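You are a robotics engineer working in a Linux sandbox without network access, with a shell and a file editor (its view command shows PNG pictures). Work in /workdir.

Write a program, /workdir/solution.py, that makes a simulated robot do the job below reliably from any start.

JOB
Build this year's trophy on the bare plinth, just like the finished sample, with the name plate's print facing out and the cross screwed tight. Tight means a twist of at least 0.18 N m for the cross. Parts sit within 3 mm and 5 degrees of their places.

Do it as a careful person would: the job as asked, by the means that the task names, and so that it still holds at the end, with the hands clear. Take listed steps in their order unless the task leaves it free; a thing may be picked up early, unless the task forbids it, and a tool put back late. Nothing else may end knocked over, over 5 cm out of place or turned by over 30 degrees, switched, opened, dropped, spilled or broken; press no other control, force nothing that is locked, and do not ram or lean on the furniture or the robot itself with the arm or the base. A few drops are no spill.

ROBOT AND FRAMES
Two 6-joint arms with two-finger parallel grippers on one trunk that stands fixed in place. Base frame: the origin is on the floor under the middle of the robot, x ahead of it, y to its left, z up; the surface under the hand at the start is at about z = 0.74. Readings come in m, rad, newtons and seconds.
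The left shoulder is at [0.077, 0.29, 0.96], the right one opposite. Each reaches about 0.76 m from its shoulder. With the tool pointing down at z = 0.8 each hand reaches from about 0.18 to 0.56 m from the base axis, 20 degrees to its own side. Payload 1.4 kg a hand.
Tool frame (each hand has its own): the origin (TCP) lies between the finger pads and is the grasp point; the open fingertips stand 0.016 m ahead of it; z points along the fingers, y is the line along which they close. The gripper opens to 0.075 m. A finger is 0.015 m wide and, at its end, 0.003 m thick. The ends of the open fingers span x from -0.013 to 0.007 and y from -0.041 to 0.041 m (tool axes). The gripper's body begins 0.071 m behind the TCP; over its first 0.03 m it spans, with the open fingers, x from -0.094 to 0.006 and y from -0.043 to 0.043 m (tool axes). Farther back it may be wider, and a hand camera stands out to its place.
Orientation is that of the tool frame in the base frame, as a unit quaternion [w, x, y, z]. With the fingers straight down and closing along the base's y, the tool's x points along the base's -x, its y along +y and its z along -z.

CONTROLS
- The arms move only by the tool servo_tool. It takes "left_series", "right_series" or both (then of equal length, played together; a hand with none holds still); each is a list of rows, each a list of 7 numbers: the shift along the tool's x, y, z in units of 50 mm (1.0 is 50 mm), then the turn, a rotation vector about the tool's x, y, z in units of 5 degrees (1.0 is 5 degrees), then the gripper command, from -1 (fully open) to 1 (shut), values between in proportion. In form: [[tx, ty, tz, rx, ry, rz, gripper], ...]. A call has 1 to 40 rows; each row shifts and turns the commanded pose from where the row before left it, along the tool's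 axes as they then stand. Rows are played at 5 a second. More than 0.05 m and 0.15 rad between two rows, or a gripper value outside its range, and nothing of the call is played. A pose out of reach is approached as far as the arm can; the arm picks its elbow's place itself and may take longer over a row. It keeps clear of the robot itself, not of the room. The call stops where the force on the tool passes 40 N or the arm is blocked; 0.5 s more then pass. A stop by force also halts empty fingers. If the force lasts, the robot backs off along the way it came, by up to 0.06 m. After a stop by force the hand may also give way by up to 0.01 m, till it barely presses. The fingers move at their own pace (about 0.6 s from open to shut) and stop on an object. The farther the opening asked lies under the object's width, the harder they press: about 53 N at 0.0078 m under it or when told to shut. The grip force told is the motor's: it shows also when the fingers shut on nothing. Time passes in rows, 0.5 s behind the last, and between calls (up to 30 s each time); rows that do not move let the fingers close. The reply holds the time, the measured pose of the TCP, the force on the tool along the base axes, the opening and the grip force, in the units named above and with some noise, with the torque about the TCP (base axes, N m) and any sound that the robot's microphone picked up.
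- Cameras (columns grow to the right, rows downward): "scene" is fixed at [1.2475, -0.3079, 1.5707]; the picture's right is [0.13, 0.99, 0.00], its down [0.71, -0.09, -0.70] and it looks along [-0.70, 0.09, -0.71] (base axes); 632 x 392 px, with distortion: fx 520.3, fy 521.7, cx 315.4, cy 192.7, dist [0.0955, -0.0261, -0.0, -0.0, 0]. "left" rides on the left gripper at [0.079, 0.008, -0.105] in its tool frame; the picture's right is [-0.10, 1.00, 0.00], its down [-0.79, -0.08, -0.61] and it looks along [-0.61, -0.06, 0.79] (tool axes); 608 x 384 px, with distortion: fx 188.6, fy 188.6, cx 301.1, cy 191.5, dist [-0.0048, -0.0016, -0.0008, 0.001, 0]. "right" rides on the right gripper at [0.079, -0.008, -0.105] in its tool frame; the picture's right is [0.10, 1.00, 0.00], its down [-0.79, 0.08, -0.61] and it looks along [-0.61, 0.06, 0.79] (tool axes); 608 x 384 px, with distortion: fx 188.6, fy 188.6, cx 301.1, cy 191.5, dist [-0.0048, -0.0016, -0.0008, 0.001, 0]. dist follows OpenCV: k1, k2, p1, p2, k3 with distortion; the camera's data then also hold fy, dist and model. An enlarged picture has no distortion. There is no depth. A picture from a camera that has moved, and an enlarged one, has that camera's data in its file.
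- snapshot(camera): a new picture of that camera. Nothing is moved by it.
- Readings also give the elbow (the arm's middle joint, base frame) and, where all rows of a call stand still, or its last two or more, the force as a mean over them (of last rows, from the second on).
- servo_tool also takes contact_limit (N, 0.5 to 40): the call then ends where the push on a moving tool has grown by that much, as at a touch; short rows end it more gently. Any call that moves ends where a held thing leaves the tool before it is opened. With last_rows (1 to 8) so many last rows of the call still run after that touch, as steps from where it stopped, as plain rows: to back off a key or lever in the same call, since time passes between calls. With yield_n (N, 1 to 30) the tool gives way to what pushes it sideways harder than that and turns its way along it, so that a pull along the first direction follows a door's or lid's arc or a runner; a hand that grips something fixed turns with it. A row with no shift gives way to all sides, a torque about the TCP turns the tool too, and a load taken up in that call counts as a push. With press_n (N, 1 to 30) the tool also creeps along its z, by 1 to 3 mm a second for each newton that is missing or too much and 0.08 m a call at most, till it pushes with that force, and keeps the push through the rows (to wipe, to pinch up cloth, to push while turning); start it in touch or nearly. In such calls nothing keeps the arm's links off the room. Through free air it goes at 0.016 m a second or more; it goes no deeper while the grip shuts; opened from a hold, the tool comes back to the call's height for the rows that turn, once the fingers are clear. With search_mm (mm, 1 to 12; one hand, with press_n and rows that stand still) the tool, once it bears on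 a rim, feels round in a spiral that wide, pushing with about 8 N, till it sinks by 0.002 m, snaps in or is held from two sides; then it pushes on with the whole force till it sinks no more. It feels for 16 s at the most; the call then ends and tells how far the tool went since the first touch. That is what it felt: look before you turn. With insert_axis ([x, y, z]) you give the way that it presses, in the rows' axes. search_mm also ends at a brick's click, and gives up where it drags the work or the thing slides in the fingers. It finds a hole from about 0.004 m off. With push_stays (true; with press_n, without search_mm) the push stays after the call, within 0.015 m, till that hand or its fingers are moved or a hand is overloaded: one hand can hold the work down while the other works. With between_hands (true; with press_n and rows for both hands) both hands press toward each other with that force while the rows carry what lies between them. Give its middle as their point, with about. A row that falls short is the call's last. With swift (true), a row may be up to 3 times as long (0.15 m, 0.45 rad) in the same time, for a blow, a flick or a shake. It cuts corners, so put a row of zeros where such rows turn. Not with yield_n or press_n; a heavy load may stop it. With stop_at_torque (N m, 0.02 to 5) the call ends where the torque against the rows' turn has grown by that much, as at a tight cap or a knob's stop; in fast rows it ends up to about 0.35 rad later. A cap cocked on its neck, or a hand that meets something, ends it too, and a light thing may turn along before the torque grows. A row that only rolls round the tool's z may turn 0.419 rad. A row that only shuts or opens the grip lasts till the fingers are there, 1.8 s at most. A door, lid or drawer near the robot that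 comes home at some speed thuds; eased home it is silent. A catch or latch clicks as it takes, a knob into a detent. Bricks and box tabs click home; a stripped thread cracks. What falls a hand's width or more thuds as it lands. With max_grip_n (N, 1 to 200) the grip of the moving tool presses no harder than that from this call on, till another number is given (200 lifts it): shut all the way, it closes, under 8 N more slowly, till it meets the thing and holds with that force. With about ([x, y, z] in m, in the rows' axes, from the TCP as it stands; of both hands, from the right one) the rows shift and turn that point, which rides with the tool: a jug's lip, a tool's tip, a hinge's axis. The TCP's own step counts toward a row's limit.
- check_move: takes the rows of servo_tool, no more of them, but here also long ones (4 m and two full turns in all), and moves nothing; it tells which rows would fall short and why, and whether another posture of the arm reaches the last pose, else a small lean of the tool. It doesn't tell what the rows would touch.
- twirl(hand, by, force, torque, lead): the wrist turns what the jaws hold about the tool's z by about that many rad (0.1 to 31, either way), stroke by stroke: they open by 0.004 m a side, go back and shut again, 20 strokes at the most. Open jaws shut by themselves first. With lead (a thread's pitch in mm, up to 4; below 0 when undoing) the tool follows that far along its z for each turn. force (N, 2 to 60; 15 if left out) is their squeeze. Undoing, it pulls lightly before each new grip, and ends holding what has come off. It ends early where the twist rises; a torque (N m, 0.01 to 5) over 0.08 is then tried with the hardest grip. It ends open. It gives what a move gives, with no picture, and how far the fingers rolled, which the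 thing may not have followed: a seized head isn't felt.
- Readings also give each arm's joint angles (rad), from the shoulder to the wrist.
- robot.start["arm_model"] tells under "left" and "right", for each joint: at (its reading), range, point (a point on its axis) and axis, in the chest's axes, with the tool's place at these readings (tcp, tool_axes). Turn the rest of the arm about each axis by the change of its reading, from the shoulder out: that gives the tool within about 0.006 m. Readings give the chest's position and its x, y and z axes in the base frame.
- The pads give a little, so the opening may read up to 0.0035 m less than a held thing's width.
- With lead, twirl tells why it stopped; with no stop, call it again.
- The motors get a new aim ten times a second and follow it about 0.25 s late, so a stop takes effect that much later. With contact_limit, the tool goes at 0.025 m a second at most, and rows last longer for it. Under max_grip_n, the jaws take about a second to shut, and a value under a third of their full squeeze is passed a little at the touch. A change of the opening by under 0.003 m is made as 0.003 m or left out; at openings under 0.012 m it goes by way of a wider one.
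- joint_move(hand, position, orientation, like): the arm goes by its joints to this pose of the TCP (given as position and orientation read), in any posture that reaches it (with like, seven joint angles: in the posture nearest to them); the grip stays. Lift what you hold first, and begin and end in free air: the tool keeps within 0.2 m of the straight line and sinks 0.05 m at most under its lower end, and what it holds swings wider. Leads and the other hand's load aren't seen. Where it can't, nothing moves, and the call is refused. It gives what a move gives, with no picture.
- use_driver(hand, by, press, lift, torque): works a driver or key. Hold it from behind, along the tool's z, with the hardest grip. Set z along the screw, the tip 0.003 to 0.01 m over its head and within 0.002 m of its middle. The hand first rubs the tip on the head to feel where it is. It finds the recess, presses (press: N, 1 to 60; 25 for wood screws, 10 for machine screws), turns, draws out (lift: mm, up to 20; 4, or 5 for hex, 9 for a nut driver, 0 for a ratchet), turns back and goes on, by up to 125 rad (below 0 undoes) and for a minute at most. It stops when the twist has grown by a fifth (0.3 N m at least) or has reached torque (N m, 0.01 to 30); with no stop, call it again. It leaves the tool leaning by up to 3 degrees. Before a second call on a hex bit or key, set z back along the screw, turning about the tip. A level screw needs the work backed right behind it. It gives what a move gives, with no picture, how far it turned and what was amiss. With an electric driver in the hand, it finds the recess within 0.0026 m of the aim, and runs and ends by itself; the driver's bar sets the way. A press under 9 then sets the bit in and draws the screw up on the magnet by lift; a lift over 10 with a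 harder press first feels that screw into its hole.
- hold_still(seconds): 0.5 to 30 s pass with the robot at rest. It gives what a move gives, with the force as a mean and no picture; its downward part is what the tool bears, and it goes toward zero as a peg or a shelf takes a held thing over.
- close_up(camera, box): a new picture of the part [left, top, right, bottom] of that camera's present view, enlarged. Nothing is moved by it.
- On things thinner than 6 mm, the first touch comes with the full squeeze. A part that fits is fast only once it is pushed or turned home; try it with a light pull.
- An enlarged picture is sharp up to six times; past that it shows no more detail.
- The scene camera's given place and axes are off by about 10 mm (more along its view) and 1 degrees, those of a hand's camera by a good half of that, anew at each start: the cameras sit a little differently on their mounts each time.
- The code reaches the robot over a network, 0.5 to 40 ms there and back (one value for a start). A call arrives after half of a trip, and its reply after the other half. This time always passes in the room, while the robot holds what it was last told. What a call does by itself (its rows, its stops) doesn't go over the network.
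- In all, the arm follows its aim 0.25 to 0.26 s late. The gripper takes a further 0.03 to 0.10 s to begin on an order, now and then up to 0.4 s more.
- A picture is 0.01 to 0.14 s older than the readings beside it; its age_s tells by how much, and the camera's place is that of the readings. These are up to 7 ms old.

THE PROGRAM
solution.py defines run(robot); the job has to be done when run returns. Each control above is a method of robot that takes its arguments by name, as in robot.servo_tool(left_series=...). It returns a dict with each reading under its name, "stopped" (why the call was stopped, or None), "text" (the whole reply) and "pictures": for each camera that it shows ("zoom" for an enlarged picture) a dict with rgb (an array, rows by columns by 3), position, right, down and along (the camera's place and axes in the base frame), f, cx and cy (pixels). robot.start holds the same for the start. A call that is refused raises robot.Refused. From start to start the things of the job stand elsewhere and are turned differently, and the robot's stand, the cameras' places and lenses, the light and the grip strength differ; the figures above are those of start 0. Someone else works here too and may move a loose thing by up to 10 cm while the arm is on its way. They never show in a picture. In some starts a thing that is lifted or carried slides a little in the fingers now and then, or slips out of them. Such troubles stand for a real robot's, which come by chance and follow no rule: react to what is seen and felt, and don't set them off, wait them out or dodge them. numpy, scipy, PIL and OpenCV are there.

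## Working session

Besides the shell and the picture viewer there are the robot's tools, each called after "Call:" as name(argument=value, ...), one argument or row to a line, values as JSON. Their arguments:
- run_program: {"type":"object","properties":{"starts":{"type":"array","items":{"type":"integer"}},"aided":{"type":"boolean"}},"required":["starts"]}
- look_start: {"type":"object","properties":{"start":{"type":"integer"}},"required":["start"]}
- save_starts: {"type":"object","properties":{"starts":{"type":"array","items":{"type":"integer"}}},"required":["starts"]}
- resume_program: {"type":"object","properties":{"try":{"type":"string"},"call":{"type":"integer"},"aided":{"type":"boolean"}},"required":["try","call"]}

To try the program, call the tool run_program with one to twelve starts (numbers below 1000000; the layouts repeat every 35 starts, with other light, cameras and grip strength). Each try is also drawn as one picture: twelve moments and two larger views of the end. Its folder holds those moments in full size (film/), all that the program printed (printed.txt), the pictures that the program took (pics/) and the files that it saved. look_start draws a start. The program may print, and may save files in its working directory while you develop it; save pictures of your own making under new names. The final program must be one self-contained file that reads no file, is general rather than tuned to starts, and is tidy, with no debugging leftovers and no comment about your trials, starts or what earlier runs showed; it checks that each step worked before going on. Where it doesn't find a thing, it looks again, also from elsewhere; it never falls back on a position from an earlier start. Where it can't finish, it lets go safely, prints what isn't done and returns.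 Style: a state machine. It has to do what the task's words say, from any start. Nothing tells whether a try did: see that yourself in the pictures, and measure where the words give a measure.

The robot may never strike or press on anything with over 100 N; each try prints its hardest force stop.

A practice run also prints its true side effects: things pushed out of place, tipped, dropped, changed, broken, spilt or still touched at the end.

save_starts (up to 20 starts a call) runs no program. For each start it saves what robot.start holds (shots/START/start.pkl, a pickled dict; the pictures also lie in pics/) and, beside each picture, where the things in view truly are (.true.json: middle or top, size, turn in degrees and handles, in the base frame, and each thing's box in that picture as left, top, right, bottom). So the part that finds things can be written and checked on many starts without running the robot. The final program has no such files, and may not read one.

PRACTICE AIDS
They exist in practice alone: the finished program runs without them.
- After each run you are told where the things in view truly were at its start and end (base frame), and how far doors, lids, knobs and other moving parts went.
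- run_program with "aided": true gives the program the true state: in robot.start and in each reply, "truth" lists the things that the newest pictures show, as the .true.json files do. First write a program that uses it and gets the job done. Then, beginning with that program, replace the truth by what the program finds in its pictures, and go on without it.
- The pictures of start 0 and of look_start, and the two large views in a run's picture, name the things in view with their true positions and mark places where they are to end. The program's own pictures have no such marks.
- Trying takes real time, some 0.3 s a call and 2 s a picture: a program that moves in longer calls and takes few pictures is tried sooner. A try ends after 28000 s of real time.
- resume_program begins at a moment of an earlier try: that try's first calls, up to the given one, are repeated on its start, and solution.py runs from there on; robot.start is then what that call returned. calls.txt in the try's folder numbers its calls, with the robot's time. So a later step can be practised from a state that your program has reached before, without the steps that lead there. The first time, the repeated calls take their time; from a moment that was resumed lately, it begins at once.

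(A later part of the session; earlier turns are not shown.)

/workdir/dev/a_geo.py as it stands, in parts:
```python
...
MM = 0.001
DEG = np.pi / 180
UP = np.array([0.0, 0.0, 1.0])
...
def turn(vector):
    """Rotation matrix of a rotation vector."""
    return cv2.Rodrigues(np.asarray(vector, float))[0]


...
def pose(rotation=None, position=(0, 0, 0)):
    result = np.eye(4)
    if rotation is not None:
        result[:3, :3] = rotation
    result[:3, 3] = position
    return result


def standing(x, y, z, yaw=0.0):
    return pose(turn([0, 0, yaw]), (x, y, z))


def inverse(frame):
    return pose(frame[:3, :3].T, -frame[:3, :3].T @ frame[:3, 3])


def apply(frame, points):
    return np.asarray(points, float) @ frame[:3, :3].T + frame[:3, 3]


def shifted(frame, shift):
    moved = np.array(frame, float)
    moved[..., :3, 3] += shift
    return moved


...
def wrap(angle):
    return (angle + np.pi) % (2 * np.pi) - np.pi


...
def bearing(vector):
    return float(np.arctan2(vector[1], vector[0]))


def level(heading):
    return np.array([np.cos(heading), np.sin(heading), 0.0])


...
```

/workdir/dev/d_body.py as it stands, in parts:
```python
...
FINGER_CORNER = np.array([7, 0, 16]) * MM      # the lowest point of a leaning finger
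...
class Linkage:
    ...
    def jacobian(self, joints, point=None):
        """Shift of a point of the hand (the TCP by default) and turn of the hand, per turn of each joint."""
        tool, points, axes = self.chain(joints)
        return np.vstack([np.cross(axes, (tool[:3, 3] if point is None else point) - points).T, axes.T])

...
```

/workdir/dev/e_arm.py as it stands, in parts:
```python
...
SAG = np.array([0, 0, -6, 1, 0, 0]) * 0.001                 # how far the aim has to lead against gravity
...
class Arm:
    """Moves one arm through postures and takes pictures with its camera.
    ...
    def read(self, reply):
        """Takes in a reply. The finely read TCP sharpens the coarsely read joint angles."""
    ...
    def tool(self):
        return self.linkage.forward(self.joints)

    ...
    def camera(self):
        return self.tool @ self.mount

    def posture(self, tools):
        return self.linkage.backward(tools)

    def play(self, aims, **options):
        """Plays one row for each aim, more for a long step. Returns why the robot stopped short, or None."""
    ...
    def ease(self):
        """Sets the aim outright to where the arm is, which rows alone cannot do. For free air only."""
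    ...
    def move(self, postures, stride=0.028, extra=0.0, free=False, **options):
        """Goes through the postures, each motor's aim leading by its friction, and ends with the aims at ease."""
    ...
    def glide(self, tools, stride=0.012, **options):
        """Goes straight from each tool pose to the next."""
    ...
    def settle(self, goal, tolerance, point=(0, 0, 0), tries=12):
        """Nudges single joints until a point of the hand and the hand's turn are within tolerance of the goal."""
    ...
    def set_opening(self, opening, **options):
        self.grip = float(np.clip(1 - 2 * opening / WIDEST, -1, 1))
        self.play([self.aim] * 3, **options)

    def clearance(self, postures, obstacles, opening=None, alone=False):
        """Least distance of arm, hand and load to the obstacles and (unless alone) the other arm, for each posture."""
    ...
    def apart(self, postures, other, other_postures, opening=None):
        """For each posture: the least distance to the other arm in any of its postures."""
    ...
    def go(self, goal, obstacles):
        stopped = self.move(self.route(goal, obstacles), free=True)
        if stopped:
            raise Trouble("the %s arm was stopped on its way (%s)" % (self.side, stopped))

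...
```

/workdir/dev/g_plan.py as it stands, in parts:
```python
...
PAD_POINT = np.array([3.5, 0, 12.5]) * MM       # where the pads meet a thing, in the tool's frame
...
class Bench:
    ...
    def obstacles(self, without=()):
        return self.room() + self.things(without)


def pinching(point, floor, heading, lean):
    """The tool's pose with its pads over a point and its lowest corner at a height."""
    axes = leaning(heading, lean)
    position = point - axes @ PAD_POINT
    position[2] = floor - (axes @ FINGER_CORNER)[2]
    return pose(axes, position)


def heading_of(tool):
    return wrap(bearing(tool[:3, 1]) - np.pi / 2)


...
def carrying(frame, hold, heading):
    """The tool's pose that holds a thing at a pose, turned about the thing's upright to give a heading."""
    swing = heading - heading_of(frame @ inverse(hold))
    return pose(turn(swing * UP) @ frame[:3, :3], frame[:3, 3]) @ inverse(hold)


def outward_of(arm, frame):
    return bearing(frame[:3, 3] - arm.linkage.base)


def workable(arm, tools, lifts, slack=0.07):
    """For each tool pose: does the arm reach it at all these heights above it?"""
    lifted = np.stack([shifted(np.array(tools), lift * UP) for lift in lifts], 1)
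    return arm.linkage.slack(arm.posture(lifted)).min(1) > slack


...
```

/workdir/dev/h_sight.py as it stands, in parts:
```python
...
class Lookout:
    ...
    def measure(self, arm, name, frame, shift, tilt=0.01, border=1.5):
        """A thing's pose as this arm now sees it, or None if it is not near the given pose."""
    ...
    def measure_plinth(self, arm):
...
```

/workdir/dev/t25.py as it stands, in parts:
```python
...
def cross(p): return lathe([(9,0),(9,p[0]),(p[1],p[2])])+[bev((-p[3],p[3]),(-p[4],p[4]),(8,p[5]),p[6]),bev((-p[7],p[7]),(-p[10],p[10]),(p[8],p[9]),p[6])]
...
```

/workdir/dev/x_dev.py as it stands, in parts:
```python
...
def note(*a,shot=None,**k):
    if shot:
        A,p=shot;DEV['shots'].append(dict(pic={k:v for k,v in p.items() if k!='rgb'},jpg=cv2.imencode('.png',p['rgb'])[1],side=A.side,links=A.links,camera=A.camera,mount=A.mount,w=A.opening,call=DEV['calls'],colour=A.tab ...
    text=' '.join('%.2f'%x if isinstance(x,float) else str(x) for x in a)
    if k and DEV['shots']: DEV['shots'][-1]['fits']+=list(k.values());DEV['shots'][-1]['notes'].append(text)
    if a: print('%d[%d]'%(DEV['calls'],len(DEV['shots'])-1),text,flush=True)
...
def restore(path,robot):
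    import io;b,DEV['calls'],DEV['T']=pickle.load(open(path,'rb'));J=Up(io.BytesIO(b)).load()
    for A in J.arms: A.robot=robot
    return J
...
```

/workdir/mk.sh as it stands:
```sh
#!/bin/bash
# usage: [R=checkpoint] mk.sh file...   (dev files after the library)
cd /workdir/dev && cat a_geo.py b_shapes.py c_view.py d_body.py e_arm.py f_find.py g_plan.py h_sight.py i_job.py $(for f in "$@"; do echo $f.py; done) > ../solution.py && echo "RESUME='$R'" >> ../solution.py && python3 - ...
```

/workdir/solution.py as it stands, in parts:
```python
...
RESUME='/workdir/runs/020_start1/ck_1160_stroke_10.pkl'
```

```bash
cd /workdir; ls runs/025_start1/*.pkl | tail -4
cat > dev/e15.py <<'E'
def tr(robot,A,n='cross'):
    r=robot.snapshot(camera='scene');T={t['name']:t for t in r['truth']}
    print('      truth',[(t['centre'][2],t['yaw']) for t in (T.get(n),T.get('bare plinth')) if t],T.get('crown',{}).get('yaw'))
    return T
def hold_down(J,robot):
    A=J.arm;H=A.other;B=J.bench;side=np.sign(H.linkage.base[1])
    point=apply(B.plinth,(-.008,side*.046,0));best=[]
    sweep=A.posture(np.array([pinching(J.cross[:3,3],J.cross[2,3]+.033,outward_of(A,J.cross)+h*DEG,55*DEG) for h in(-45,0,50)]))
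    for lean in np.arange(20,60,5)*DEG:
        for h in np.arange(-60,61,10)*DEG:
            t=pinching(point,point[2],outward_of(H,B.plinth)+h,lean)
            if workable(H,[t],(0,.04))[0]:
                q=H.posture(shifted(t,.012*UP))[None];g=min(H.clearance(q,B.obstacles(),0,alone=True)[0]+.01,H.apart(q,A,sweep,0)[0]-.02,.02)
                best.append((-g*100+abs(lean-.6)+abs(h)*.5,g,lean/DEG,h/DEG,t))
    best.sort(key=lambda b:b[0]);note(*best[0][:4]);t=best[0][4]
    H.set_opening(0.0)
    H.go(H.posture(shifted(t,.04*UP)),B.obstacles())
    seen=H.camera@J.lookout.measure_plinth(H);t=shifted(t,seen[:3,3]-B.plinth[:3,3])
    H.glide([shifted(t,.003*UP)])
    axis=(H.tool[:3,:3].T@-UP).tolist();t0=H.reply['time']
    x=robot.servo_tool(**{H.side+'_series':[[0]*6+[H.grip]]*8},press_n=15,insert_axis=axis,push_stays=True);H.read(x)
    note('pressed',x['time']-t0,(H.tool[:3,3]-t[:3,3])/MM,H.force);print(x['text'].split('time:')[0],x['text'][-300:])
def main(robot):
    J=restore(RESUME,robot);A=J.arm;B=J.bench;cross=J.cross
    out=outward_of(A,cross)
    def look(h): return J.lookout.measure(A,'cross',cross,.003,(.01,.01,.1))
    hs=out+55*DEG-(out+55*DEG-bearing(cross[:3,0]))%(np.pi/2);he=out-45*DEG
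    def grip(c,h,lift=0): return pinching(c[:3,3],c[2,3]+.033+lift,h,55*DEG)
    A.move(A.posture(np.array([grip(cross,h,.004) for h in np.linspace(heading_of(A.tool),hs,20)])),.02,free=True)
    hold_down(J,robot)
    seen=look(hs);cross=shifted(cross,seen[:3,3]-cross[:3,3])
    note('settle',A.settle(grip(cross,hs),(.001,.001,.0007),PAD_POINT))
    A.set_opening(0,max_grip_n=200);note('closed',A.opening/MM,A.force,A.reply[A.side+'_ft_torque'])
    hold=inverse(A.tool)@cross;h0=heading_of(A.tool);marks=np.linspace(h0,he,19)
    for a,b in zip(marks,marks[1:]):
        A.move(A.posture(np.array([carrying(cross,hold,h) for h in np.linspace(a,b,6)[1:]])),.006)
        note('turn',(heading_of(A.tool)-h0)/DEG,(b-h0)/DEG,((A.tool@hold)[:3,3]-cross[:3,3])/MM,A.force,A.reply[A.side+'_ft_torque'],A.opening/MM,A.reply[A.other.side+'_contact_force']);T=tr(robot,A)
        if abs(T['bare plinth']['yaw']+90)>12: break
E
R=$(ls /workdir/runs/025_start1/ck_*stroke_16.pkl) ./mk.sh x_truth x_dev e15
```

```text
runs/025_start1/ck_1301_stroke_15.pkl
runs/025_start1/ck_1337_stroke_16.pkl
runs/025_start1/ck_1363_stroke_17.pkl
runs/025_start1/shots.pkl
```

Call:
resume_program(
  try="025_start1",
  call=1337,
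  aided=true,
)

```text
start 1: the program ran to its end; ended at 1536 s after 73 calls; force stops 0; side effects: cup plinth is still touched; cup cross is still touched; picture: runs/026_start1/film.png
truly, at the start (base frame, m): round foot middle [0.336, -0.229, 0.747], turned 10.0 degrees; large ring middle [0.239, -0.11, 0.745], turned -56.0 degrees; cone middle [0.274, 0.227, 0.753], turned 137.0 degrees; medium ring middle [0.553, -0.033, 0.745], turned 83.0 degrees; stem middle [0.251, 0.115, 0.757], turned 72.0 degrees; small ring middle [0.399, 0.208, 0.745], turned -176.0 degrees; collar middle [0.532, 0.142, 0.747], turned 3.0 degrees; neck middle [0.449, -0.253, 0.747], turned -14.0 degrees; crown middle [0.468, 0.121, 0.756], turned 98.0 degrees; name plate middle [0.534, -0.293, 0.76], turned -98.0 degrees; cross middle [0.262, -0.228, 0.748], turned 128.0 degrees; bare plinth middle [0.37, -0.01, 0.84], turned -90.0 degrees; plate holder middle [0.534, -0.293, 0.746], turned -98.0 degrees; sample sign middle [0.603, 0.28, 0.76], turned -90.0 degrees; finished trophy middle [0.676, 0.052, 0.857], turned -122.0 degrees
truly, at the end (base frame, m): round foot middle [0.377, -0.011, 0.777], turned 77.0 degrees; large ring middle [0.376, -0.011, 0.789], turned -140.0 degrees; cone middle [0.376, -0.011, 0.807], turned 108.0 degrees; medium ring middle [0.377, -0.011, 0.824], turned 76.0 degrees; stem middle [0.377, -0.01, 0.846], turned 113.0 degrees; small ring middle [0.377, -0.011, 0.868], turned 148.0 degrees; collar middle [0.377, -0.011, 0.88], turned -46.0 degrees; neck middle [0.377, -0.011, 0.894], turned 10.0 degrees; crown middle [0.377, -0.01, 0.917], turned 64.0 degrees; name plate middle [0.534, -0.293, 0.76], turned -98.0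 degrees; cross middle [0.377, -0.011, 0.952], turned -22.0 degrees; bare plinth middle [0.369, -0.011, 0.84], turned -92.0 degrees; finished trophy middle [0.676, 0.052, 0.857], turned -122.0 degrees; sample sign middle [0.603, 0.28, 0.76], turned -90.0 degrees; plate holder middle [0.534, -0.293, 0.746], turned -98.0 degrees
rn -13.61 -15.13 [ 0.65  0.41 -0.05] [-0.7 -1.1  0.6] [0.02, 0.0, 0.16] 9.00 [-3.1, 8.8, 15.8]
      truth [(0.952, -13.0), (0.84, -92.0)] 65.0
1367[1] turn -18.64 -20.18 [ 0.8   0.45 -0.13] [-1.5 -0.8 -0.4] [-0.01, 0.03, 0.14] 9.10 [-3.1, 9.0, 15.9]
      truth [(0.952, -18.0), (0.84, -92.0)] 65.0
1370[1] turn -23.20 -25.22 [0.96 0.2  0.16] [-0.3 -0.4  0.6] [0.13, 0.09, 0.26] 9.10 [-3.2, 9.9, 15.6]
      truth [(0.952, -22.0), (0.84, -92.0)] 65.0
1373[1] turn -27.59 -30.26 [ 1.57 -0.13  0.08] [-0.5 -1.7 -1. ] [0.19, 0.05, 0.26] 9.80 [-2.8, 9.9, 16.4]
      truth [(0.952, -22.0), (0.84, -92.0)] 65.0
1376[1] turn -32.44 -35.31 [ 1.33 -0.54  0.32] [ 0.3 -1.5 -0.2] [0.1, 0.01, 0.25] 10.50 [-3.6, 9.6, 16.9]
      truth [(0.952, -22.0), (0.84, -92.0)] 65.0
1379[1] turn -37.46 -40.35 [ 1.02 -0.44  0.31] [-1.4 -1.5  1.2] [0.17, 0.03, 0.29] 11.10 [-4.5, 9.5, 15.7]
      truth [(0.952, -22.0), (0.84, -92.0)] 65.0
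1382[1] turn -42.86 -45.40 [ 0.45 -0.96  0.23] [ 0.1 -0.9  0.2] [0.16, 0.06, 0.26] 11.60 [-4.8, 8.5, 15.4]
      truth [(0.952, -22.0), (0.84, -92.0)] 64.0
1385[1] turn -48.29 -50.44 [-0.59 -1.    0.44] [ 0.  -1.9  0.6] [0.17, 0.03, 0.24] 12.00 [-4.0, 9.4, 17.0]
      truth [(0.952, -22.0), (0.84, -92.0)] 64.0
1388[1] turn -53.36 -55.48 [-1.09 -1.47  0.68] [-0.1 -1.2  0. ] [0.16, 0.05, 0.16] 12.50 [-3.1, 9.6, 17.4]
      truth [(0.952, -22.0), (0.84, -92.0)] 64.0
1391[1] turn -58.20 -60.53 [-1.88 -1.2   0.37] [-0.3 -1.3 -0.1] [0.13, 0.04, 0.18] 12.60 [-3.9, 9.1, 16.3]
      truth [(0.952, -22.0), (0.84, -92.0)] 64.0
1394[1] turn -63.56 -65.57 [-2.49 -1.64  0.42] [-0.9 -1.8  0.8] [0.15, -0.01, 0.13] 12.70 [-4.5, 10.1, 16.0]
      truth [(0.952, -22.0), (0.84, -92.0)] 64.0
1397[1] turn -69.04 -70.62 [-2.32 -0.88  0.32] [-0.5 -1.7  0.5] [0.13, 0.02, 0.07] 12.70 [-3.0, 9.6, 16.0]
      truth [(0.952, -22.0), (0.84, -92.0)] 64.0
1400[1] turn -74.82 -75.66 [-2.05 -0.16  0.12] [-0.3 -2.5  0.5] [0.18, 0.0, 0.04] 12.60 [-2.9, 10.8, 16.1]
      truth [(0.952, -22.0), (0.84, -92.0)] 64.0
1403[1] turn -79.71 -80.71 [-1.8   0.42  0.22] [-1.2 -3.  -0.8] [0.12, -0.05, -0.04] 12.30 [-3.4, 9.8, 17.1]
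      truth [(0.952, -22.0), (0.84, -92.0)] 64.0
1406[1] turn -85.40 -85.75 [-1.3   0.6   0.07] [-0.9 -1.1  0.9] [0.13, -0.03, -0.04] 11.90 [-3.5, 9.8, 14.7]
      truth [(0.952, -22.0), (0.84, -92.0)] 64.0
1409[1] turn -90.55 -90.79 [-0.91  0.33 -0.07] [-2.  -2.2 -0.8] [0.07, -0.01, -0.12] 11.30 [-4.3, 9.8, 16.6]
      truth [(0.952, -22.0), (0.84, -92.0)] 64.0
real time 666
```

```bash
cd /workdir; cat runs/026_start1/printed.txt | sed 's/  */ /g' | awk '/truth/{printf "%s\n",$0;next}{printf "\n%s",$0}' | grep -v '^$' | cut -c1-200 | head -26
```

```text
1339[-1] -1.18 0.02 55.00 -40.00
1343[0] plinth 0.98 [ -0.02 -1.75 -1.05 -11.05 1.99 -26.17]
1346[0] pressed 2.20 [26.95 -8.74 -3.07] [-1.6 4.7 10.7]
 er_force: 0.0
right_joint angles: [0.496, 0.175, 0.0, 1.808, 0.532, 0.771, -0.813]
right_elbow: [0.1179, -0.269, 1.2201]
left joints allow a turn about the tool's z of: [1.222, -2.793]
chest position: [0.0, 0.0001, 0.9601]
chest axes: [[1.0, 0.0, 0.0001], [0.0, 1.0, -0.0001], [-0.0001, 0.0001, 1.0]]
1347[1] measure cross 0.94 [ 0.14 -0.49 -0.04 4.5 2.85 -37.19]
1355[1] settle 4
1356[1] closed 9.00 [-1.1 0.1 -0.6] [0.04, 0.03, 0.14]
1358[1] turn -3.48 -5.04 [0.48 0.71 0.2 ] [-0.7 0.2 0.6] [0.0, 0.04, 0.12] 9.00 [-4.3, 9.0, 14.5] truth [(0.952, -4.0), (0.84, -92.0)] 65.0
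1361[1] turn -8.91 -10.09 [0.81 0.63 0.35] [ 0.1 -0.2 -0.3] [0.04, 0.03, 0.13] 9.00 [-4.2, 8.7, 16.0] truth [(0.952, -9.0), (0.84, -92.0)] 65.0
1364[1] turn -13.61 -15.13 [ 0.65 0.41 -0.05] [-0.7 -1.1 0.6] [0.02, 0.0, 0.16] 9.00 [-3.1, 8.8, 15.8] truth [(0.952, -13.0), (0.84, -92.0)] 65.0
1367[1] turn -18.64 -20.18 [ 0.8 0.45 -0.13] [-1.5 -0.8 -0.4] [-0.01, 0.03, 0.14] 9.10 [-3.1, 9.0, 15.9] truth [(0.952, -18.0), (0.84, -92.0)] 65.0
1370[1] turn -23.20 -25.22 [0.96 0.2 0.16] [-0.3 -0.4 0.6] [0.13, 0.09, 0.26] 9.10 [-3.2, 9.9, 15.6] truth [(0.952, -22.0), (0.84, -92.0)] 65.0
1373[1] turn -27.59 -30.26 [ 1.57 -0.13 0.08] [-0.5 -1.7 -1. ] [0.19, 0.05, 0.26] 9.80 [-2.8, 9.9, 16.4] truth [(0.952, -22.0), (0.84, -92.0)] 65.0
1376[1] turn -32.44 -35.31 [ 1.33 -0.54 0.32] [ 0.3 -1.5 -0.2] [0.1, 0.01, 0.25] 10.50 [-3.6, 9.6, 16.9] truth [(0.952, -22.0), (0.84, -92.0)] 65.0
1379[1] turn -37.46 -40.35 [ 1.02 -0.44 0.31] [-1.4 -1.5 1.2] [0.17, 0.03, 0.29] 11.10 [-4.5, 9.5, 15.7] truth [(0.952, -22.0), (0.84, -92.0)] 65.0
1382[1] turn -42.86 -45.40 [ 0.45 -0.96 0.23] [ 0.1 -0.9 0.2] [0.16, 0.06, 0.26] 11.60 [-4.8, 8.5, 15.4] truth [(0.952, -22.0), (0.84, -92.0)] 64.0
1385[1] turn -48.29 -50.44 [-0.59 -1. 0.44] [ 0. -1.9 0.6] [0.17, 0.03, 0.24] 12.00 [-4.0, 9.4, 17.0] truth [(0.952, -22.0), (0.84, -92.0)] 64.0
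1388[1] turn -53.36 -55.48 [-1.09 -1.47 0.68] [-0.1 -1.2 0. ] [0.16, 0.05, 0.16] 12.50 [-3.1, 9.6, 17.4] truth [(0.952, -22.0), (0.84, -92.0)] 64.0
1391[1] turn -58.20 -60.53 [-1.88 -1.2 0.37] [-0.3 -1.3 -0.1] [0.13, 0.04, 0.18] 12.60 [-3.9, 9.1, 16.3] truth [(0.952, -22.0), (0.84, -92.0)] 64.0
1394[1] turn -63.56 -65.57 [-2.49 -1.64 0.42] [-0.9 -1.8 0.8] [0.15, -0.01, 0.13] 12.70 [-4.5, 10.1, 16.0] truth [(0.952, -22.0), (0.84, -92.0)] 64.0
1397[1] turn -69.04 -70.62 [-2.32 -0.88 0.32] [-0.5 -1.7 0.5] [0.13, 0.02, 0.07] 12.70 [-3.0, 9.6, 16.0] truth [(0.952, -22.0), (0.84, -92.0)] 64.0
```

View /workdir/runs/026_start1/film.png

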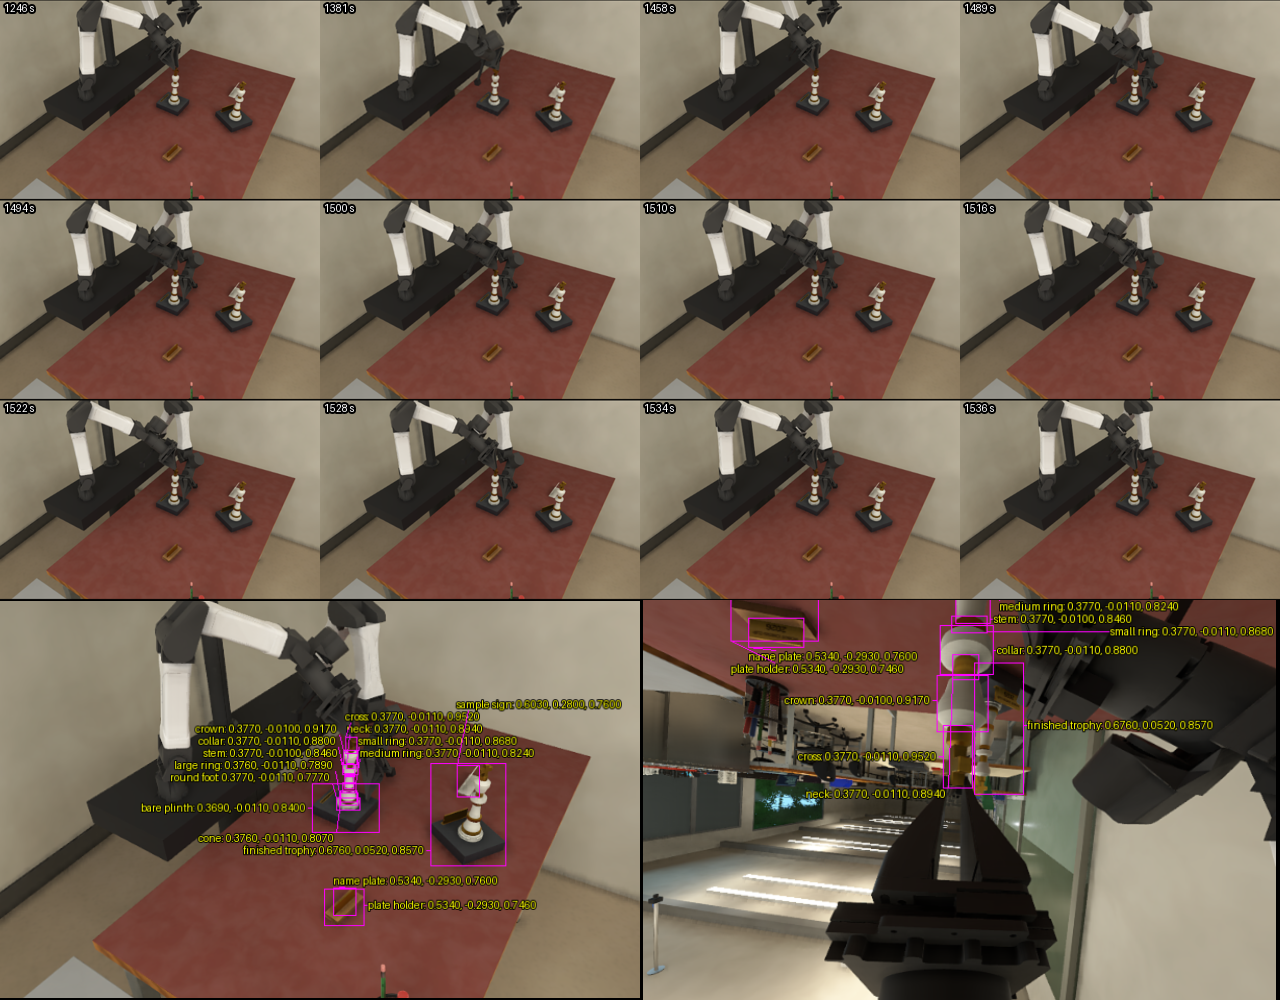

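```bash
cd /workdir && python3 - <<'E'
p='dev/e15.py';s=open(p).read()
a=s.index("    axis=(H.tool");b=s.index("def main")
s=s[:a]+'''    H.move(H.posture(shifted(t,-.002*UP))[None],.004)
    K=np.array([80,80,80,10,10,10.]);a0=H.links+SAG;p0=H.tool[:3,3]
    for f in (3,6,9,12):
        Jc=H.linkage.jacobian(H.joints,apply(H.tool,FINGER_CORNER))[:3]
        H.play(np.linspace(H.aim,a0+Jc.T@(-f*UP)/K,4)[1:]);H.play([H.aim]*2)
        tau=H.linkage.jacobian(H.joints).T@np.r_[H.force,H.reply[H.side+'_ft_torque']]
        note('press',f,(H.tool[:3,3]-t[:3,3])/MM,H.force,'tau',tau,'dq',(H.motors-H.aim)/MM,'K',tau/(H.motors-H.aim+SAG))
'''+s[b:]
s=s.replace("marks=np.linspace(h0,he,19)","marks=np.linspace(h0,h0-30*DEG,2)")
s+='''    A.set_opening(.045);seen=look(0);cross=standing(*seen[:3,3],bearing(seen[:3,0]));h=heading_of(A.tool);h=h+wrap(4*(bearing(cross[:3,0])-h))/4
    note('grip kind',wrap(2*(bearing(cross[:3,0])-h))/2/DEG)
    deep=pinching(cross[:3,3]+.003*level(h),cross[2,3]+.014,h,55*DEG)
    A.glide([shifted(deep,.02*UP),deep]);note(A.settle(deep,(.001,.001,.001),PAD_POINT))
    A.set_opening(0,max_grip_n=200);note('closed',A.opening/MM,A.force,A.reply[A.side+'_ft_torque']);tr(robot,A)
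    hold=inverse(A.tool)@cross;h0=heading_of(A.tool)
    for k in range(1,16):
        A.move(A.posture(np.array([carrying(cross,hold,h0-k*2.5*DEG)])),.006)
        note('turn',(heading_of(A.tool)-h0)/DEG,-k*2.5,((A.tool@hold)[:3,3]-cross[:3,3])/MM,A.force,A.reply[A.side+'_ft_torque'],A.opening/MM);T=tr(robot,A)
        if abs(T['bare plinth']['yaw']+90)>12: break
'''
open(p,'w').write(s)
E
R=$(ls /workdir/runs/025_start1/ck_*stroke_16.pkl) ./mk.sh x_truth x_dev e15; cat > p.sh <<'E'
cat /workdir/runs/$1*/printed.txt | sed 's/  */ /g' | awk '/truth/{printf "%s\n",$0;next}{printf "\n%s",$0}' | grep -v '^$' | cut -c1-${2:-200}
E
```

```text
(no output)
```

Call:
resume_program(
  try="025_start1",
  call=1337,
  aided=true,
)

```text
start 1: the program ran to its end; ended at 1534 s after 74 calls; force stops 0; side effects: cup plinth is still touched; cup cross is still touched; picture: runs/027_start1/film.png
truly, at the start (base frame, m): round foot middle [0.336, -0.229, 0.747], turned 10.0 degrees; large ring middle [0.239, -0.11, 0.745], turned -56.0 degrees; cone middle [0.274, 0.227, 0.753], turned 137.0 degrees; medium ring middle [0.553, -0.033, 0.745], turned 83.0 degrees; stem middle [0.251, 0.115, 0.757], turned 72.0 degrees; small ring middle [0.399, 0.208, 0.745], turned -176.0 degrees; collar middle [0.532, 0.142, 0.747], turned 3.0 degrees; neck middle [0.449, -0.253, 0.747], turned -14.0 degrees; crown middle [0.468, 0.121, 0.756], turned 98.0 degrees; name plate middle [0.534, -0.293, 0.76], turned -98.0 degrees; cross middle [0.262, -0.228, 0.748], turned 128.0 degrees; bare plinth middle [0.37, -0.01, 0.84], turned -90.0 degrees; plate holder middle [0.534, -0.293, 0.746], turned -98.0 degrees; sample sign middle [0.603, 0.28, 0.76], turned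 -90.0 degrees; finished trophy middle [0.676, 0.052, 0.857], turned -122.0 degrees
truly, at the end (base frame, m): round foot middle [0.367, -0.009, 0.777], turned 66.0 degrees; large ring middle [0.367, -0.008, 0.789], turned -150.0 degrees; cone middle [0.367, -0.008, 0.807], turned 97.0 degrees; medium ring middle [0.368, -0.008, 0.824], turned 65.0 degrees; stem middle [0.368, -0.008, 0.846], turned 102.0 degrees; small ring middle [0.367, -0.008, 0.868], turned 137.0 degrees; collar middle [0.367, -0.009, 0.88], turned -56.0 degrees; neck middle [0.368, -0.008, 0.894], turned -1.0 degrees; crown middle [0.368, -0.008, 0.917], turned 54.0 degrees; name plate middle [0.534, -0.293, 0.76], turned -98.0 degrees; cross middle [0.368, -0.009, 0.952], turned -33.0 degrees; bare plinth middle [0.36, -0.007, 0.84], turned -103.0 degrees; finished trophy middle [0.676, 0.052, 0.857], turned -122.0 degrees; sample sign middle [0.603, 0.28, 0.76], turned -90.0 degrees; plate holder middle [0.534, -0.293, 0.746], turned -98.0 degrees
12] K [366.15  72.68  50.56   7.09  12.84 -19.67]
1353[0] press 9 [ 2.15 -1.21 -0.81] [-0.6  0.1  7.6] tau [ 0.12 -2.87 -1.67 -0.77 -0.66  0.  ] dq [ -0.06 -41.04 -21.67 -96.14 -65.91  -1.29] K [-1917.87    69.95    60.26     8.13     9.97    -1.87]
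1355[0] press 12 [ 1.21 -0.65 -1.82] [-1.2  0.  11.1] tau [ 0.32 -4.11 -2.3  -1.05 -1.01  0.02] dq [  -1.72  -54.33  -31.2  -124.63  -89.42   -1.51] K [-183.23   75.65   61.84    8.46   11.31  -16.56]
1356[1] measure cross 0.86 [ -0.2   -1.24  -0.13   2.8    3.76 -22.22]
1364[1] settle 4
1365[1] closed 9.00 [-0.3 -1.   0. ] [0.08, -0.04, 0.1]
1367[1] turn -27.28 -30.00 [ 1.45 -0.01 -0.08] [-0.7 -1.3 -0.5] [0.11, 0.01, 0.28] 9.70 [-0.6, -1.3, 11.0]
      truth [(0.952, -21.0), (0.84, -92.0)] 65.0
1370[2] measure cross 0.83 [   1.13    1.87    0.1     2.59    5.47 -317.43]
1370[2] grip kind -90.00
1376[2] 2
1377[2] closed 29.30 [ 0.6 -0.4 -0.6] [0.04, 0.02, -0.03]
      truth [(0.952, -21.0), (0.84, -92.0)] 65.0
1380[2] turn -0.93 -2.50 [-0.21  0.4  -0.17] [ 0.8  0.3 -0.3] [0.04, 0.32, 0.36] 29.30
      truth [(0.952, -21.0), (0.84, -92.0)] 65.0
1383[2] turn -2.83 -5.00 [ 0.27  0.85 -0.22] [ 0.3 -0.8 -0.2] [0.07, 0.28, 0.38] 29.30
      truth [(0.952, -22.0), (0.84, -92.0)] 65.0
1386[2] turn -5.02 -7.50 [-0.92 -0.33 -0.36] [ 0.8 -0.5  0.1] [0.05, 0.24, 0.33] 29.30
      truth [(0.952, -23.0), (0.84, -93.0)] 64.0
1389[2] turn -6.90 -10.00 [-1.97 -0.99 -0.15] [ 1.7 -0.6  1. ] [0.09, 0.21, 0.33] 29.30
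      truth [(0.952, -24.0), (0.84, -94.0)] 63.0
1392[2] turn -9.33 -12.50 [-3.66 -1.65 -0.34] [ 1.  -0.9  0.4] [0.08, 0.22, 0.44] 29.40
      truth [(0.952, -26.0), (0.84, -96.0)] 61.0
1395[2] turn -11.44 -15.00 [-4.88 -1.84 -0.5 ] [ 0.6 -1.   1.7] [0.14, 0.14, 0.33] 29.50
      truth [(0.952, -27.0), (0.84, -97.0)] 60.0
1398[2] turn -14.46 -17.50 [-6.1   0.91 -0.05] [-1.2 -1.4  1.6] [0.04, -0.15, 0.08] 29.50
      truth [(0.952, -30.0), (0.84, -100.0)] 57.0
1401[2] turn -15.69 -20.00 [-6.99  1.83 -0.69] [-0.7 -1.8  0.9] [0.16, 0.05, 0.28] 29.50
      truth [(0.952, -31.0), (0.84, -101.0)] 56.0
1404[2] turn -17.48 -22.50 [-6.67  2.03 -0.48] [-0.4 -1.5 -0.3] [0.13, 0.16, 0.34] 29.50
      truth [(0.952, -31.0), (0.84, -101.0)] 56.0
1407[2] turn -19.74 -25.00 [-7.08  2.94 -1.09] [-0.3 -2.7  1.6] [0.12, 0.16, 0.31] 29.70
      truth [(0.952, -32.0), (0.84, -102.0)] 55.0
1410[2] turn -21.82 -27.50 [-7.14  3.78 -1.01] [-0.8 -2.6  1.8] [0.13, 0.11, 0.31] 29.80
      truth [(0.952, -33.0), (0.84, -103.0)] 54.0
real time 201
```

```bash
cd /workdir && sh p.sh 027 250 | head -18
```

```text
1339[-1] -1.18 0.02 55.00 -40.00
1343[0] plinth 0.60 [ 1.78 -2.67 -1.94 6.64 -11.36 3.07]
1349[0] press 3 [ 2.53 -2.03 0.32] [-0.2 1.3 3.4] tau [-0.34 -1.18 -0.53 -0.24 -0.18 -0.01] dq [ -1.15 -13.06 -3.27 -33.09 -25.06 1.06] K [295.56 90.29 57.24 7.37 7.18 -7. ]
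1351[0] press 6 [ 2.22 -1.62 -0.42] [-1.2 0.1 5.4] tau [ 0.27 -1.95 -0.94 -0.45 -0.57 0.02] dq [ 0.75 -26.81 -12.52 -64.82 -44.22 -1.12] K [366.15 72.68 50.56 7.09 12.84 -19.67]
1353[0] press 9 [ 2.15 -1.21 -0.81] [-0.6 0.1 7.6] tau [ 0.12 -2.87 -1.67 -0.77 -0.66 0. ] dq [ -0.06 -41.04 -21.67 -96.14 -65.91 -1.29] K [-1917.87 69.95 60.26 8.13 9.97 -1.87]
1355[0] press 12 [ 1.21 -0.65 -1.82] [-1.2 0. 11.1] tau [ 0.32 -4.11 -2.3 -1.05 -1.01 0.02] dq [ -1.72 -54.33 -31.2 -124.63 -89.42 -1.51] K [-183.23 75.65 61.84 8.46 11.31 -16.56]
1356[1] measure cross 0.86 [ -0.2 -1.24 -0.13 2.8 3.76 -22.22]
1364[1] settle 4
1365[1] closed 9.00 [-0.3 -1. 0. ] [0.08, -0.04, 0.1]
1367[1] turn -27.28 -30.00 [ 1.45 -0.01 -0.08] [-0.7 -1.3 -0.5] [0.11, 0.01, 0.28] 9.70 [-0.6, -1.3, 11.0] truth [(0.952, -21.0), (0.84, -92.0)] 65.0
1370[2] measure cross 0.83 [ 1.13 1.87 0.1 2.59 5.47 -317.43]
1370[2] grip kind -90.00
1376[2] 2
1377[2] closed 29.30 [ 0.6 -0.4 -0.6] [0.04, 0.02, -0.03] truth [(0.952, -21.0), (0.84, -92.0)] 65.0
1380[2] turn -0.93 -2.50 [-0.21 0.4 -0.17] [ 0.8 0.3 -0.3] [0.04, 0.32, 0.36] 29.30 truth [(0.952, -21.0), (0.84, -92.0)] 65.0
1383[2] turn -2.83 -5.00 [ 0.27 0.85 -0.22] [ 0.3 -0.8 -0.2] [0.07, 0.28, 0.38] 29.30 truth [(0.952, -22.0), (0.84, -92.0)] 65.0
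1386[2] turn -5.02 -7.50 [-0.92 -0.33 -0.36] [ 0.8 -0.5 0.1] [0.05, 0.24, 0.33] 29.30 truth [(0.952, -23.0), (0.84, -93.0)] 64.0
1389[2] turn -6.90 -10.00 [-1.97 -0.99 -0.15] [ 1.7 -0.6 1. ] [0.09, 0.21, 0.33] 29.30 truth [(0.952, -24.0), (0.84, -94.0)] 63.0
```

```bash
cd /workdir && python3 - <<'E'
p='dev/e15.py';s=open(p).read()
s=s.replace("for f in (3,6,9,12):","for f in (6,14,22):")
s=s.replace("""        note('press',f,(H.tool[:3,3]-t[:3,3])/MM,H.force,'tau',tau,'dq',(H.motors-H.aim)/MM,'K',tau/(H.motors-H.aim+SAG))""","""        note('press',f,(H.tool[:3,3]-t[:3,3])/MM,H.force)""")
a=s.index("    for k in range(1,16):")
s=s[:a]+'''    K=np.array([80,80,80,10,10,10.]);a0=A.aim.copy();Jc=A.linkage.jacobian(A.joints,cross[:3,3])
    for k in list(range(1,16))+[0]:
        A.play([a0-.1*k*Jc[5]/K]*3)
        note('twist',.1*k,(heading_of(A.tool)-h0)/DEG,((A.tool@hold)[:3,3]-cross[:3,3])/MM,A.force,A.reply[A.side+'_ft_torque'],'Kdq',np.linalg.solve(Jc.T,K*(A.motors-A.aim+SAG)),A.opening/MM);T=tr(robot,A)
        if abs(T['bare plinth']['yaw']+90)>12: break
'''
open(p,'w').write(s)
E
R=$(ls /workdir/runs/025_start1/ck_*stroke_16.pkl) ./mk.sh x_truth x_dev e15
```

```text
(no output)
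```

Call:
resume_program(
  try="025_start1",
  call=1337,
  aided=true,
)

```text
start 1: the program ran to its end; ended at 1523 s after 71 calls; force stops 0; side effects: cup plinth is still touched; cup cross is still touched; picture: runs/028_start1/film.png
truly, at the start (base frame, m): round foot middle [0.336, -0.229, 0.747], turned 10.0 degrees; large ring middle [0.239, -0.11, 0.745], turned -56.0 degrees; cone middle [0.274, 0.227, 0.753], turned 137.0 degrees; medium ring middle [0.553, -0.033, 0.745], turned 83.0 degrees; stem middle [0.251, 0.115, 0.757], turned 72.0 degrees; small ring middle [0.399, 0.208, 0.745], turned -176.0 degrees; collar middle [0.532, 0.142, 0.747], turned 3.0 degrees; neck middle [0.449, -0.253, 0.747], turned -14.0 degrees; crown middle [0.468, 0.121, 0.756], turned 98.0 degrees; name plate middle [0.534, -0.293, 0.76], turned -98.0 degrees; cross middle [0.262, -0.228, 0.748], turned 128.0 degrees; bare plinth middle [0.37, -0.01, 0.84], turned -90.0 degrees; plate holder middle [0.534, -0.293, 0.746], turned -98.0 degrees; sample sign middle [0.603, 0.28, 0.76], turned -90.0 degrees; finished trophy middle [0.676, 0.052, 0.857], turned -122.0 degrees
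truly, at the end (base frame, m): round foot middle [0.377, -0.011, 0.777], turned 77.0 degrees; large ring middle [0.376, -0.01, 0.789], turned -139.0 degrees; cone middle [0.376, -0.01, 0.807], turned 108.0 degrees; medium ring middle [0.377, -0.01, 0.824], turned 77.0 degrees; stem middle [0.377, -0.01, 0.846], turned 113.0 degrees; small ring middle [0.377, -0.01, 0.868], turned 149.0 degrees; collar middle [0.377, -0.011, 0.88], turned -45.0 degrees; neck middle [0.377, -0.01, 0.894], turned 11.0 degrees; crown middle [0.377, -0.01, 0.917], turned 65.0 degrees; name plate middle [0.534, -0.293, 0.76], turned -98.0 degrees; cross middle [0.377, -0.01, 0.952], turned -21.0 degrees; bare plinth middle [0.369, -0.01, 0.84], turned -92.0 degrees; finished trophy middle [0.676, 0.052, 0.857], turned -122.0 degrees; sample sign middle [0.603, 0.28, 0.76], turned -90.0 degrees; plate holder middle [0.534, -0.293, 0.746], turned -98.0 degrees
wist 0.30 -0.05 [-0.17 -0.02 -0.05] [1.6 0.4 0.4] [-0.04, 0.0, 0.09] Kdq [ 0.08 -0.43 -0.09  0.09  0.02  0.28] 30.10
      truth [(0.952, -21.0), (0.84, -92.0)] 65.0
1383[2] twist 0.40 -0.07 [-0.14 -0.07 -0.08] [-1.3  0.9 -0.3] [0.05, -0.23, 0.09] Kdq [ 0.1  -0.52 -0.09  0.1   0.01  0.37] 30.10
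      truth [(0.952, -21.0), (0.84, -92.0)] 65.0
1385[2] twist 0.50 -0.15 [-0.21 -0.09 -0.1 ] [-0.6  0.5  0.3] [-0.02, -0.2, 0.04] Kdq [ 0.43 -0.43  0.03  0.07  0.09  0.5 ] 30.10
      truth [(0.952, -21.0), (0.84, -92.0)] 65.0
1387[2] twist 0.60 -0.22 [ 0.03 -0.3  -0.22] [0.5 0.6 1. ] [-0.02, -0.19, 0.1] Kdq [ 0.29 -0.39  0.06  0.05  0.06  0.57] 30.10
      truth [(0.952, -21.0), (0.84, -92.0)] 65.0
1389[2] twist 0.70 -0.29 [ 0.13 -0.43 -0.3 ] [-1.8  0.9 -0.8] [0.04, -0.36, 0.08] Kdq [ 0.36 -0.37  0.02  0.05  0.07  0.66] 30.10
      truth [(0.952, -21.0), (0.84, -92.0)] 65.0
1391[2] twist 0.80 -0.43 [ 0.27 -0.64 -0.44] [-2.7  1.1 -0.2] [0.01, -0.4, 0.15] Kdq [ 0.35 -0.26  0.07  0.02  0.07  0.73] 30.10
      truth [(0.952, -21.0), (0.84, -92.0)] 65.0
1393[2] twist 0.90 -0.58 [ 0.48 -0.8  -0.45] [-0.6  1.2  1. ] [0.03, -0.42, 0.23] Kdq [ 0.7   0.11  0.15 -0.08  0.15  0.85] 30.10
      truth [(0.952, -21.0), (0.84, -92.0)] 65.0
1395[2] twist 1.00 -0.65 [ 0.58 -1.12 -0.56] [-2.1  0.3 -0.2] [0.09, -0.46, 0.25] Kdq [ 0.84  0.26  0.35 -0.17  0.2   0.97] 30.10
      truth [(0.952, -21.0), (0.84, -92.0)] 65.0
1397[2] twist 1.10 -0.72 [ 0.67 -1.22 -0.61] [-2.2  0.8  0.5] [0.02, -0.49, 0.23] Kdq [ 0.81  0.29  0.37 -0.18  0.19  1.05] 30.10
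      truth [(0.952, -21.0), (0.84, -92.0)] 65.0
1399[2] twist 1.20 -0.79 [ 0.6  -1.2  -0.57] [-1.2  0.5 -0.2] [0.03, -0.52, 0.28] Kdq [ 0.89  0.29  0.38 -0.17  0.21  1.15] 30.10
      truth [(0.952, -21.0), (0.84, -92.0)] 65.0
1401[2] twist 1.30 -1.00 [ 0.65 -1.37 -0.66] [-2.6  0.6 -0.4] [0.1, -0.56, 0.38] Kdq [ 0.87  0.47  0.4  -0.19  0.22  1.19] 30.10
      truth [(0.952, -21.0), (0.84, -92.0)] 65.0
1403[2] twist 1.40 -1.38 [ 0.84 -1.63 -0.8 ] [-3.   0.8 -0.5] [0.06, -0.55, 0.39] Kdq [ 0.31  0.7   0.24 -0.14  0.12  1.1 ] 30.10
      truth [(0.952, -21.0), (0.84, -92.0)] 65.0
1405[2] twist 1.50 -1.47 [ 0.93 -1.85 -0.92] [-3.5  1.5 -0.1] [0.07, -0.63, 0.37] Kdq [ 0.52  0.94  0.48 -0.25  0.18  1.23] 30.10
      truth [(0.952, -21.0), (0.84, -92.0)] 65.0
1407[2] twist 0.00 -1.17 [ 0.52 -1.15 -0.46] [0.  0.2 0.3] [0.02, -0.03, -0.11] Kdq [-0.09  1.07  0.36 -0.18  0.07 -0.26] 30.10
      truth [(0.952, -21.0), (0.84, -92.0)] 65.0
real time 169
```

```bash
cd /workdir && sh p.sh 028 250 | head -20
```

```text
1339[-1] -1.18 0.02 55.00 -40.00
1343[0] plinth 0.97 [ 0.35 -1.25 -0.97 -10.76 0.97 -24.41]
1349[0] press 6 [ 0.46 -1.73 -1.48] [-1.9 0.6 6. ]
1351[0] press 14 [-0.79 -0.29 -3.17] [-0.9 0.8 12.9]
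1353[0] press 22 [-3.65 1.61 -6.04] [-0.1 0. 19.6]
1354[1] measure cross 0.92 [ 0.31 -0.76 0.06 4.88 3.59 -16.44]
1362[1] settle 4
1363[1] closed 9.00 [-0.3 0.7 0.3] [0.01, -0.04, 0.07]
1365[1] turn -27.16 -30.00 [ 1.21 0.11 -0.01] [ 1.5 -0.3 0.2] [0.14, 0.07, 0.23] 9.70 [0.3, -0.3, 19.5] truth [(0.952, -21.0), (0.84, -92.0)] 65.0
1368[2] measure cross 0.61 [ 0.74 2. -0.46 4.6 12.03 -119.44]
1368[2] grip kind -90.00
1374[2] 2
1375[2] closed 30.10 [1.5 0. 0.7] [-0.03, 0.12, 0.03] truth [(0.952, -21.0), (0.84, -92.0)] 65.0
1377[2] twist 0.10 0.00 [-0. 0. 0.] [ 0.7 -0.3 -0.2] [-0.04, 0.04, 0.02] Kdq [ 0.28 -0.05 -0.09 0.03 0.06 0.15] 30.10 truth [(0.952, -21.0), (0.84, -92.0)] 65.0
1379[2] twist 0.20 0.00 [-0. 0. 0.] [0.5 0.7 0.4] [0.02, -0.03, 0.01] Kdq [ 0.09 0.13 -0.08 -0.01 0.03 0.21] 30.10 truth [(0.952, -21.0), (0.84, -92.0)] 65.0
1381[2] twist 0.30 -0.05 [-0.17 -0.02 -0.05] [1.6 0.4 0.4] [-0.04, 0.0, 0.09] Kdq [ 0.08 -0.43 -0.09 0.09 0.02 0.28] 30.10 truth [(0.952, -21.0), (0.84, -92.0)] 65.0
1383[2] twist 0.40 -0.07 [-0.14 -0.07 -0.08] [-1.3 0.9 -0.3] [0.05, -0.23, 0.09] Kdq [ 0.1 -0.52 -0.09 0.1 0.01 0.37] 30.10 truth [(0.952, -21.0), (0.84, -92.0)] 65.0
1385[2] twist 0.50 -0.15 [-0.21 -0.09 -0.1 ] [-0.6 0.5 0.3] [-0.02, -0.2, 0.04] Kdq [ 0.43 -0.43 0.03 0.07 0.09 0.5 ] 30.10 truth [(0.952, -21.0), (0.84, -92.0)] 65.0
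1387[2] twist 0.60 -0.22 [ 0.03 -0.3 -0.22] [0.5 0.6 1. ] [-0.02, -0.19, 0.1] Kdq [ 0.29 -0.39 0.06 0.05 0.06 0.57] 30.10 truth [(0.952, -21.0), (0.84, -92.0)] 65.0
1389[2] twist 0.70 -0.29 [ 0.13 -0.43 -0.3 ] [-1.8 0.9 -0.8] [0.04, -0.36, 0.08] Kdq [ 0.36 -0.37 0.02 0.05 0.07 0.66] 30.10 truth [(0.952, -21.0), (0.84, -92.0)] 65.0
```

```bash
cd /workdir && python3 - <<'E'
p='dev/e15.py';s=open(p).read()
s=s.replace("def main(robot):","""def jt(A): return 'tau',A.linkage.jacobian(A.joints).T@np.r_[A.force,A.reply[A.side+'_ft_torque']],'dq',(A.motors-A.aim+SAG)/MM
def main(robot):""")
s=s.replace("""        A.move(A.posture(np.array([carrying(cross,hold,h) for h in np.linspace(a,b,6)[1:]])),.006)
""","""        old=A.play
        def play(*a,**k): r=old(*a,**k);note('  play',A.reply[A.side+'_ft_torque'],*jt(A));return r
        A.play=play
        A.move(A.posture(np.array([carrying(cross,hold,h) for h in np.linspace(a,b,6)[1:]])),.006);del A.play
        A.read(robot.hold_still(seconds=1));note('  still',A.reply[A.side+'_ft_torque'],*jt(A))
""")
s=s.replace("A.set_opening(.045);seen=look(0);","A.set_opening(.045);cross=cross@pose(turn(-20*DEG*UP));seen=look(0);")
a=s.index("    for k in list(range(1,16))")
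s=s[:a]+'''    for j in (3,4,5):
      for d in (.04,.08,-.04,-.08,0):
        A.play([a0+d*np.eye(6)[j]]*3);note('joint',j,d,*jt(A))
'''
open(p,'w').write(s)
E
R=$(ls /workdir/runs/025_start1/ck_*stroke_16.pkl) ./mk.sh x_truth x_dev e15
```

```text
(no output)
```

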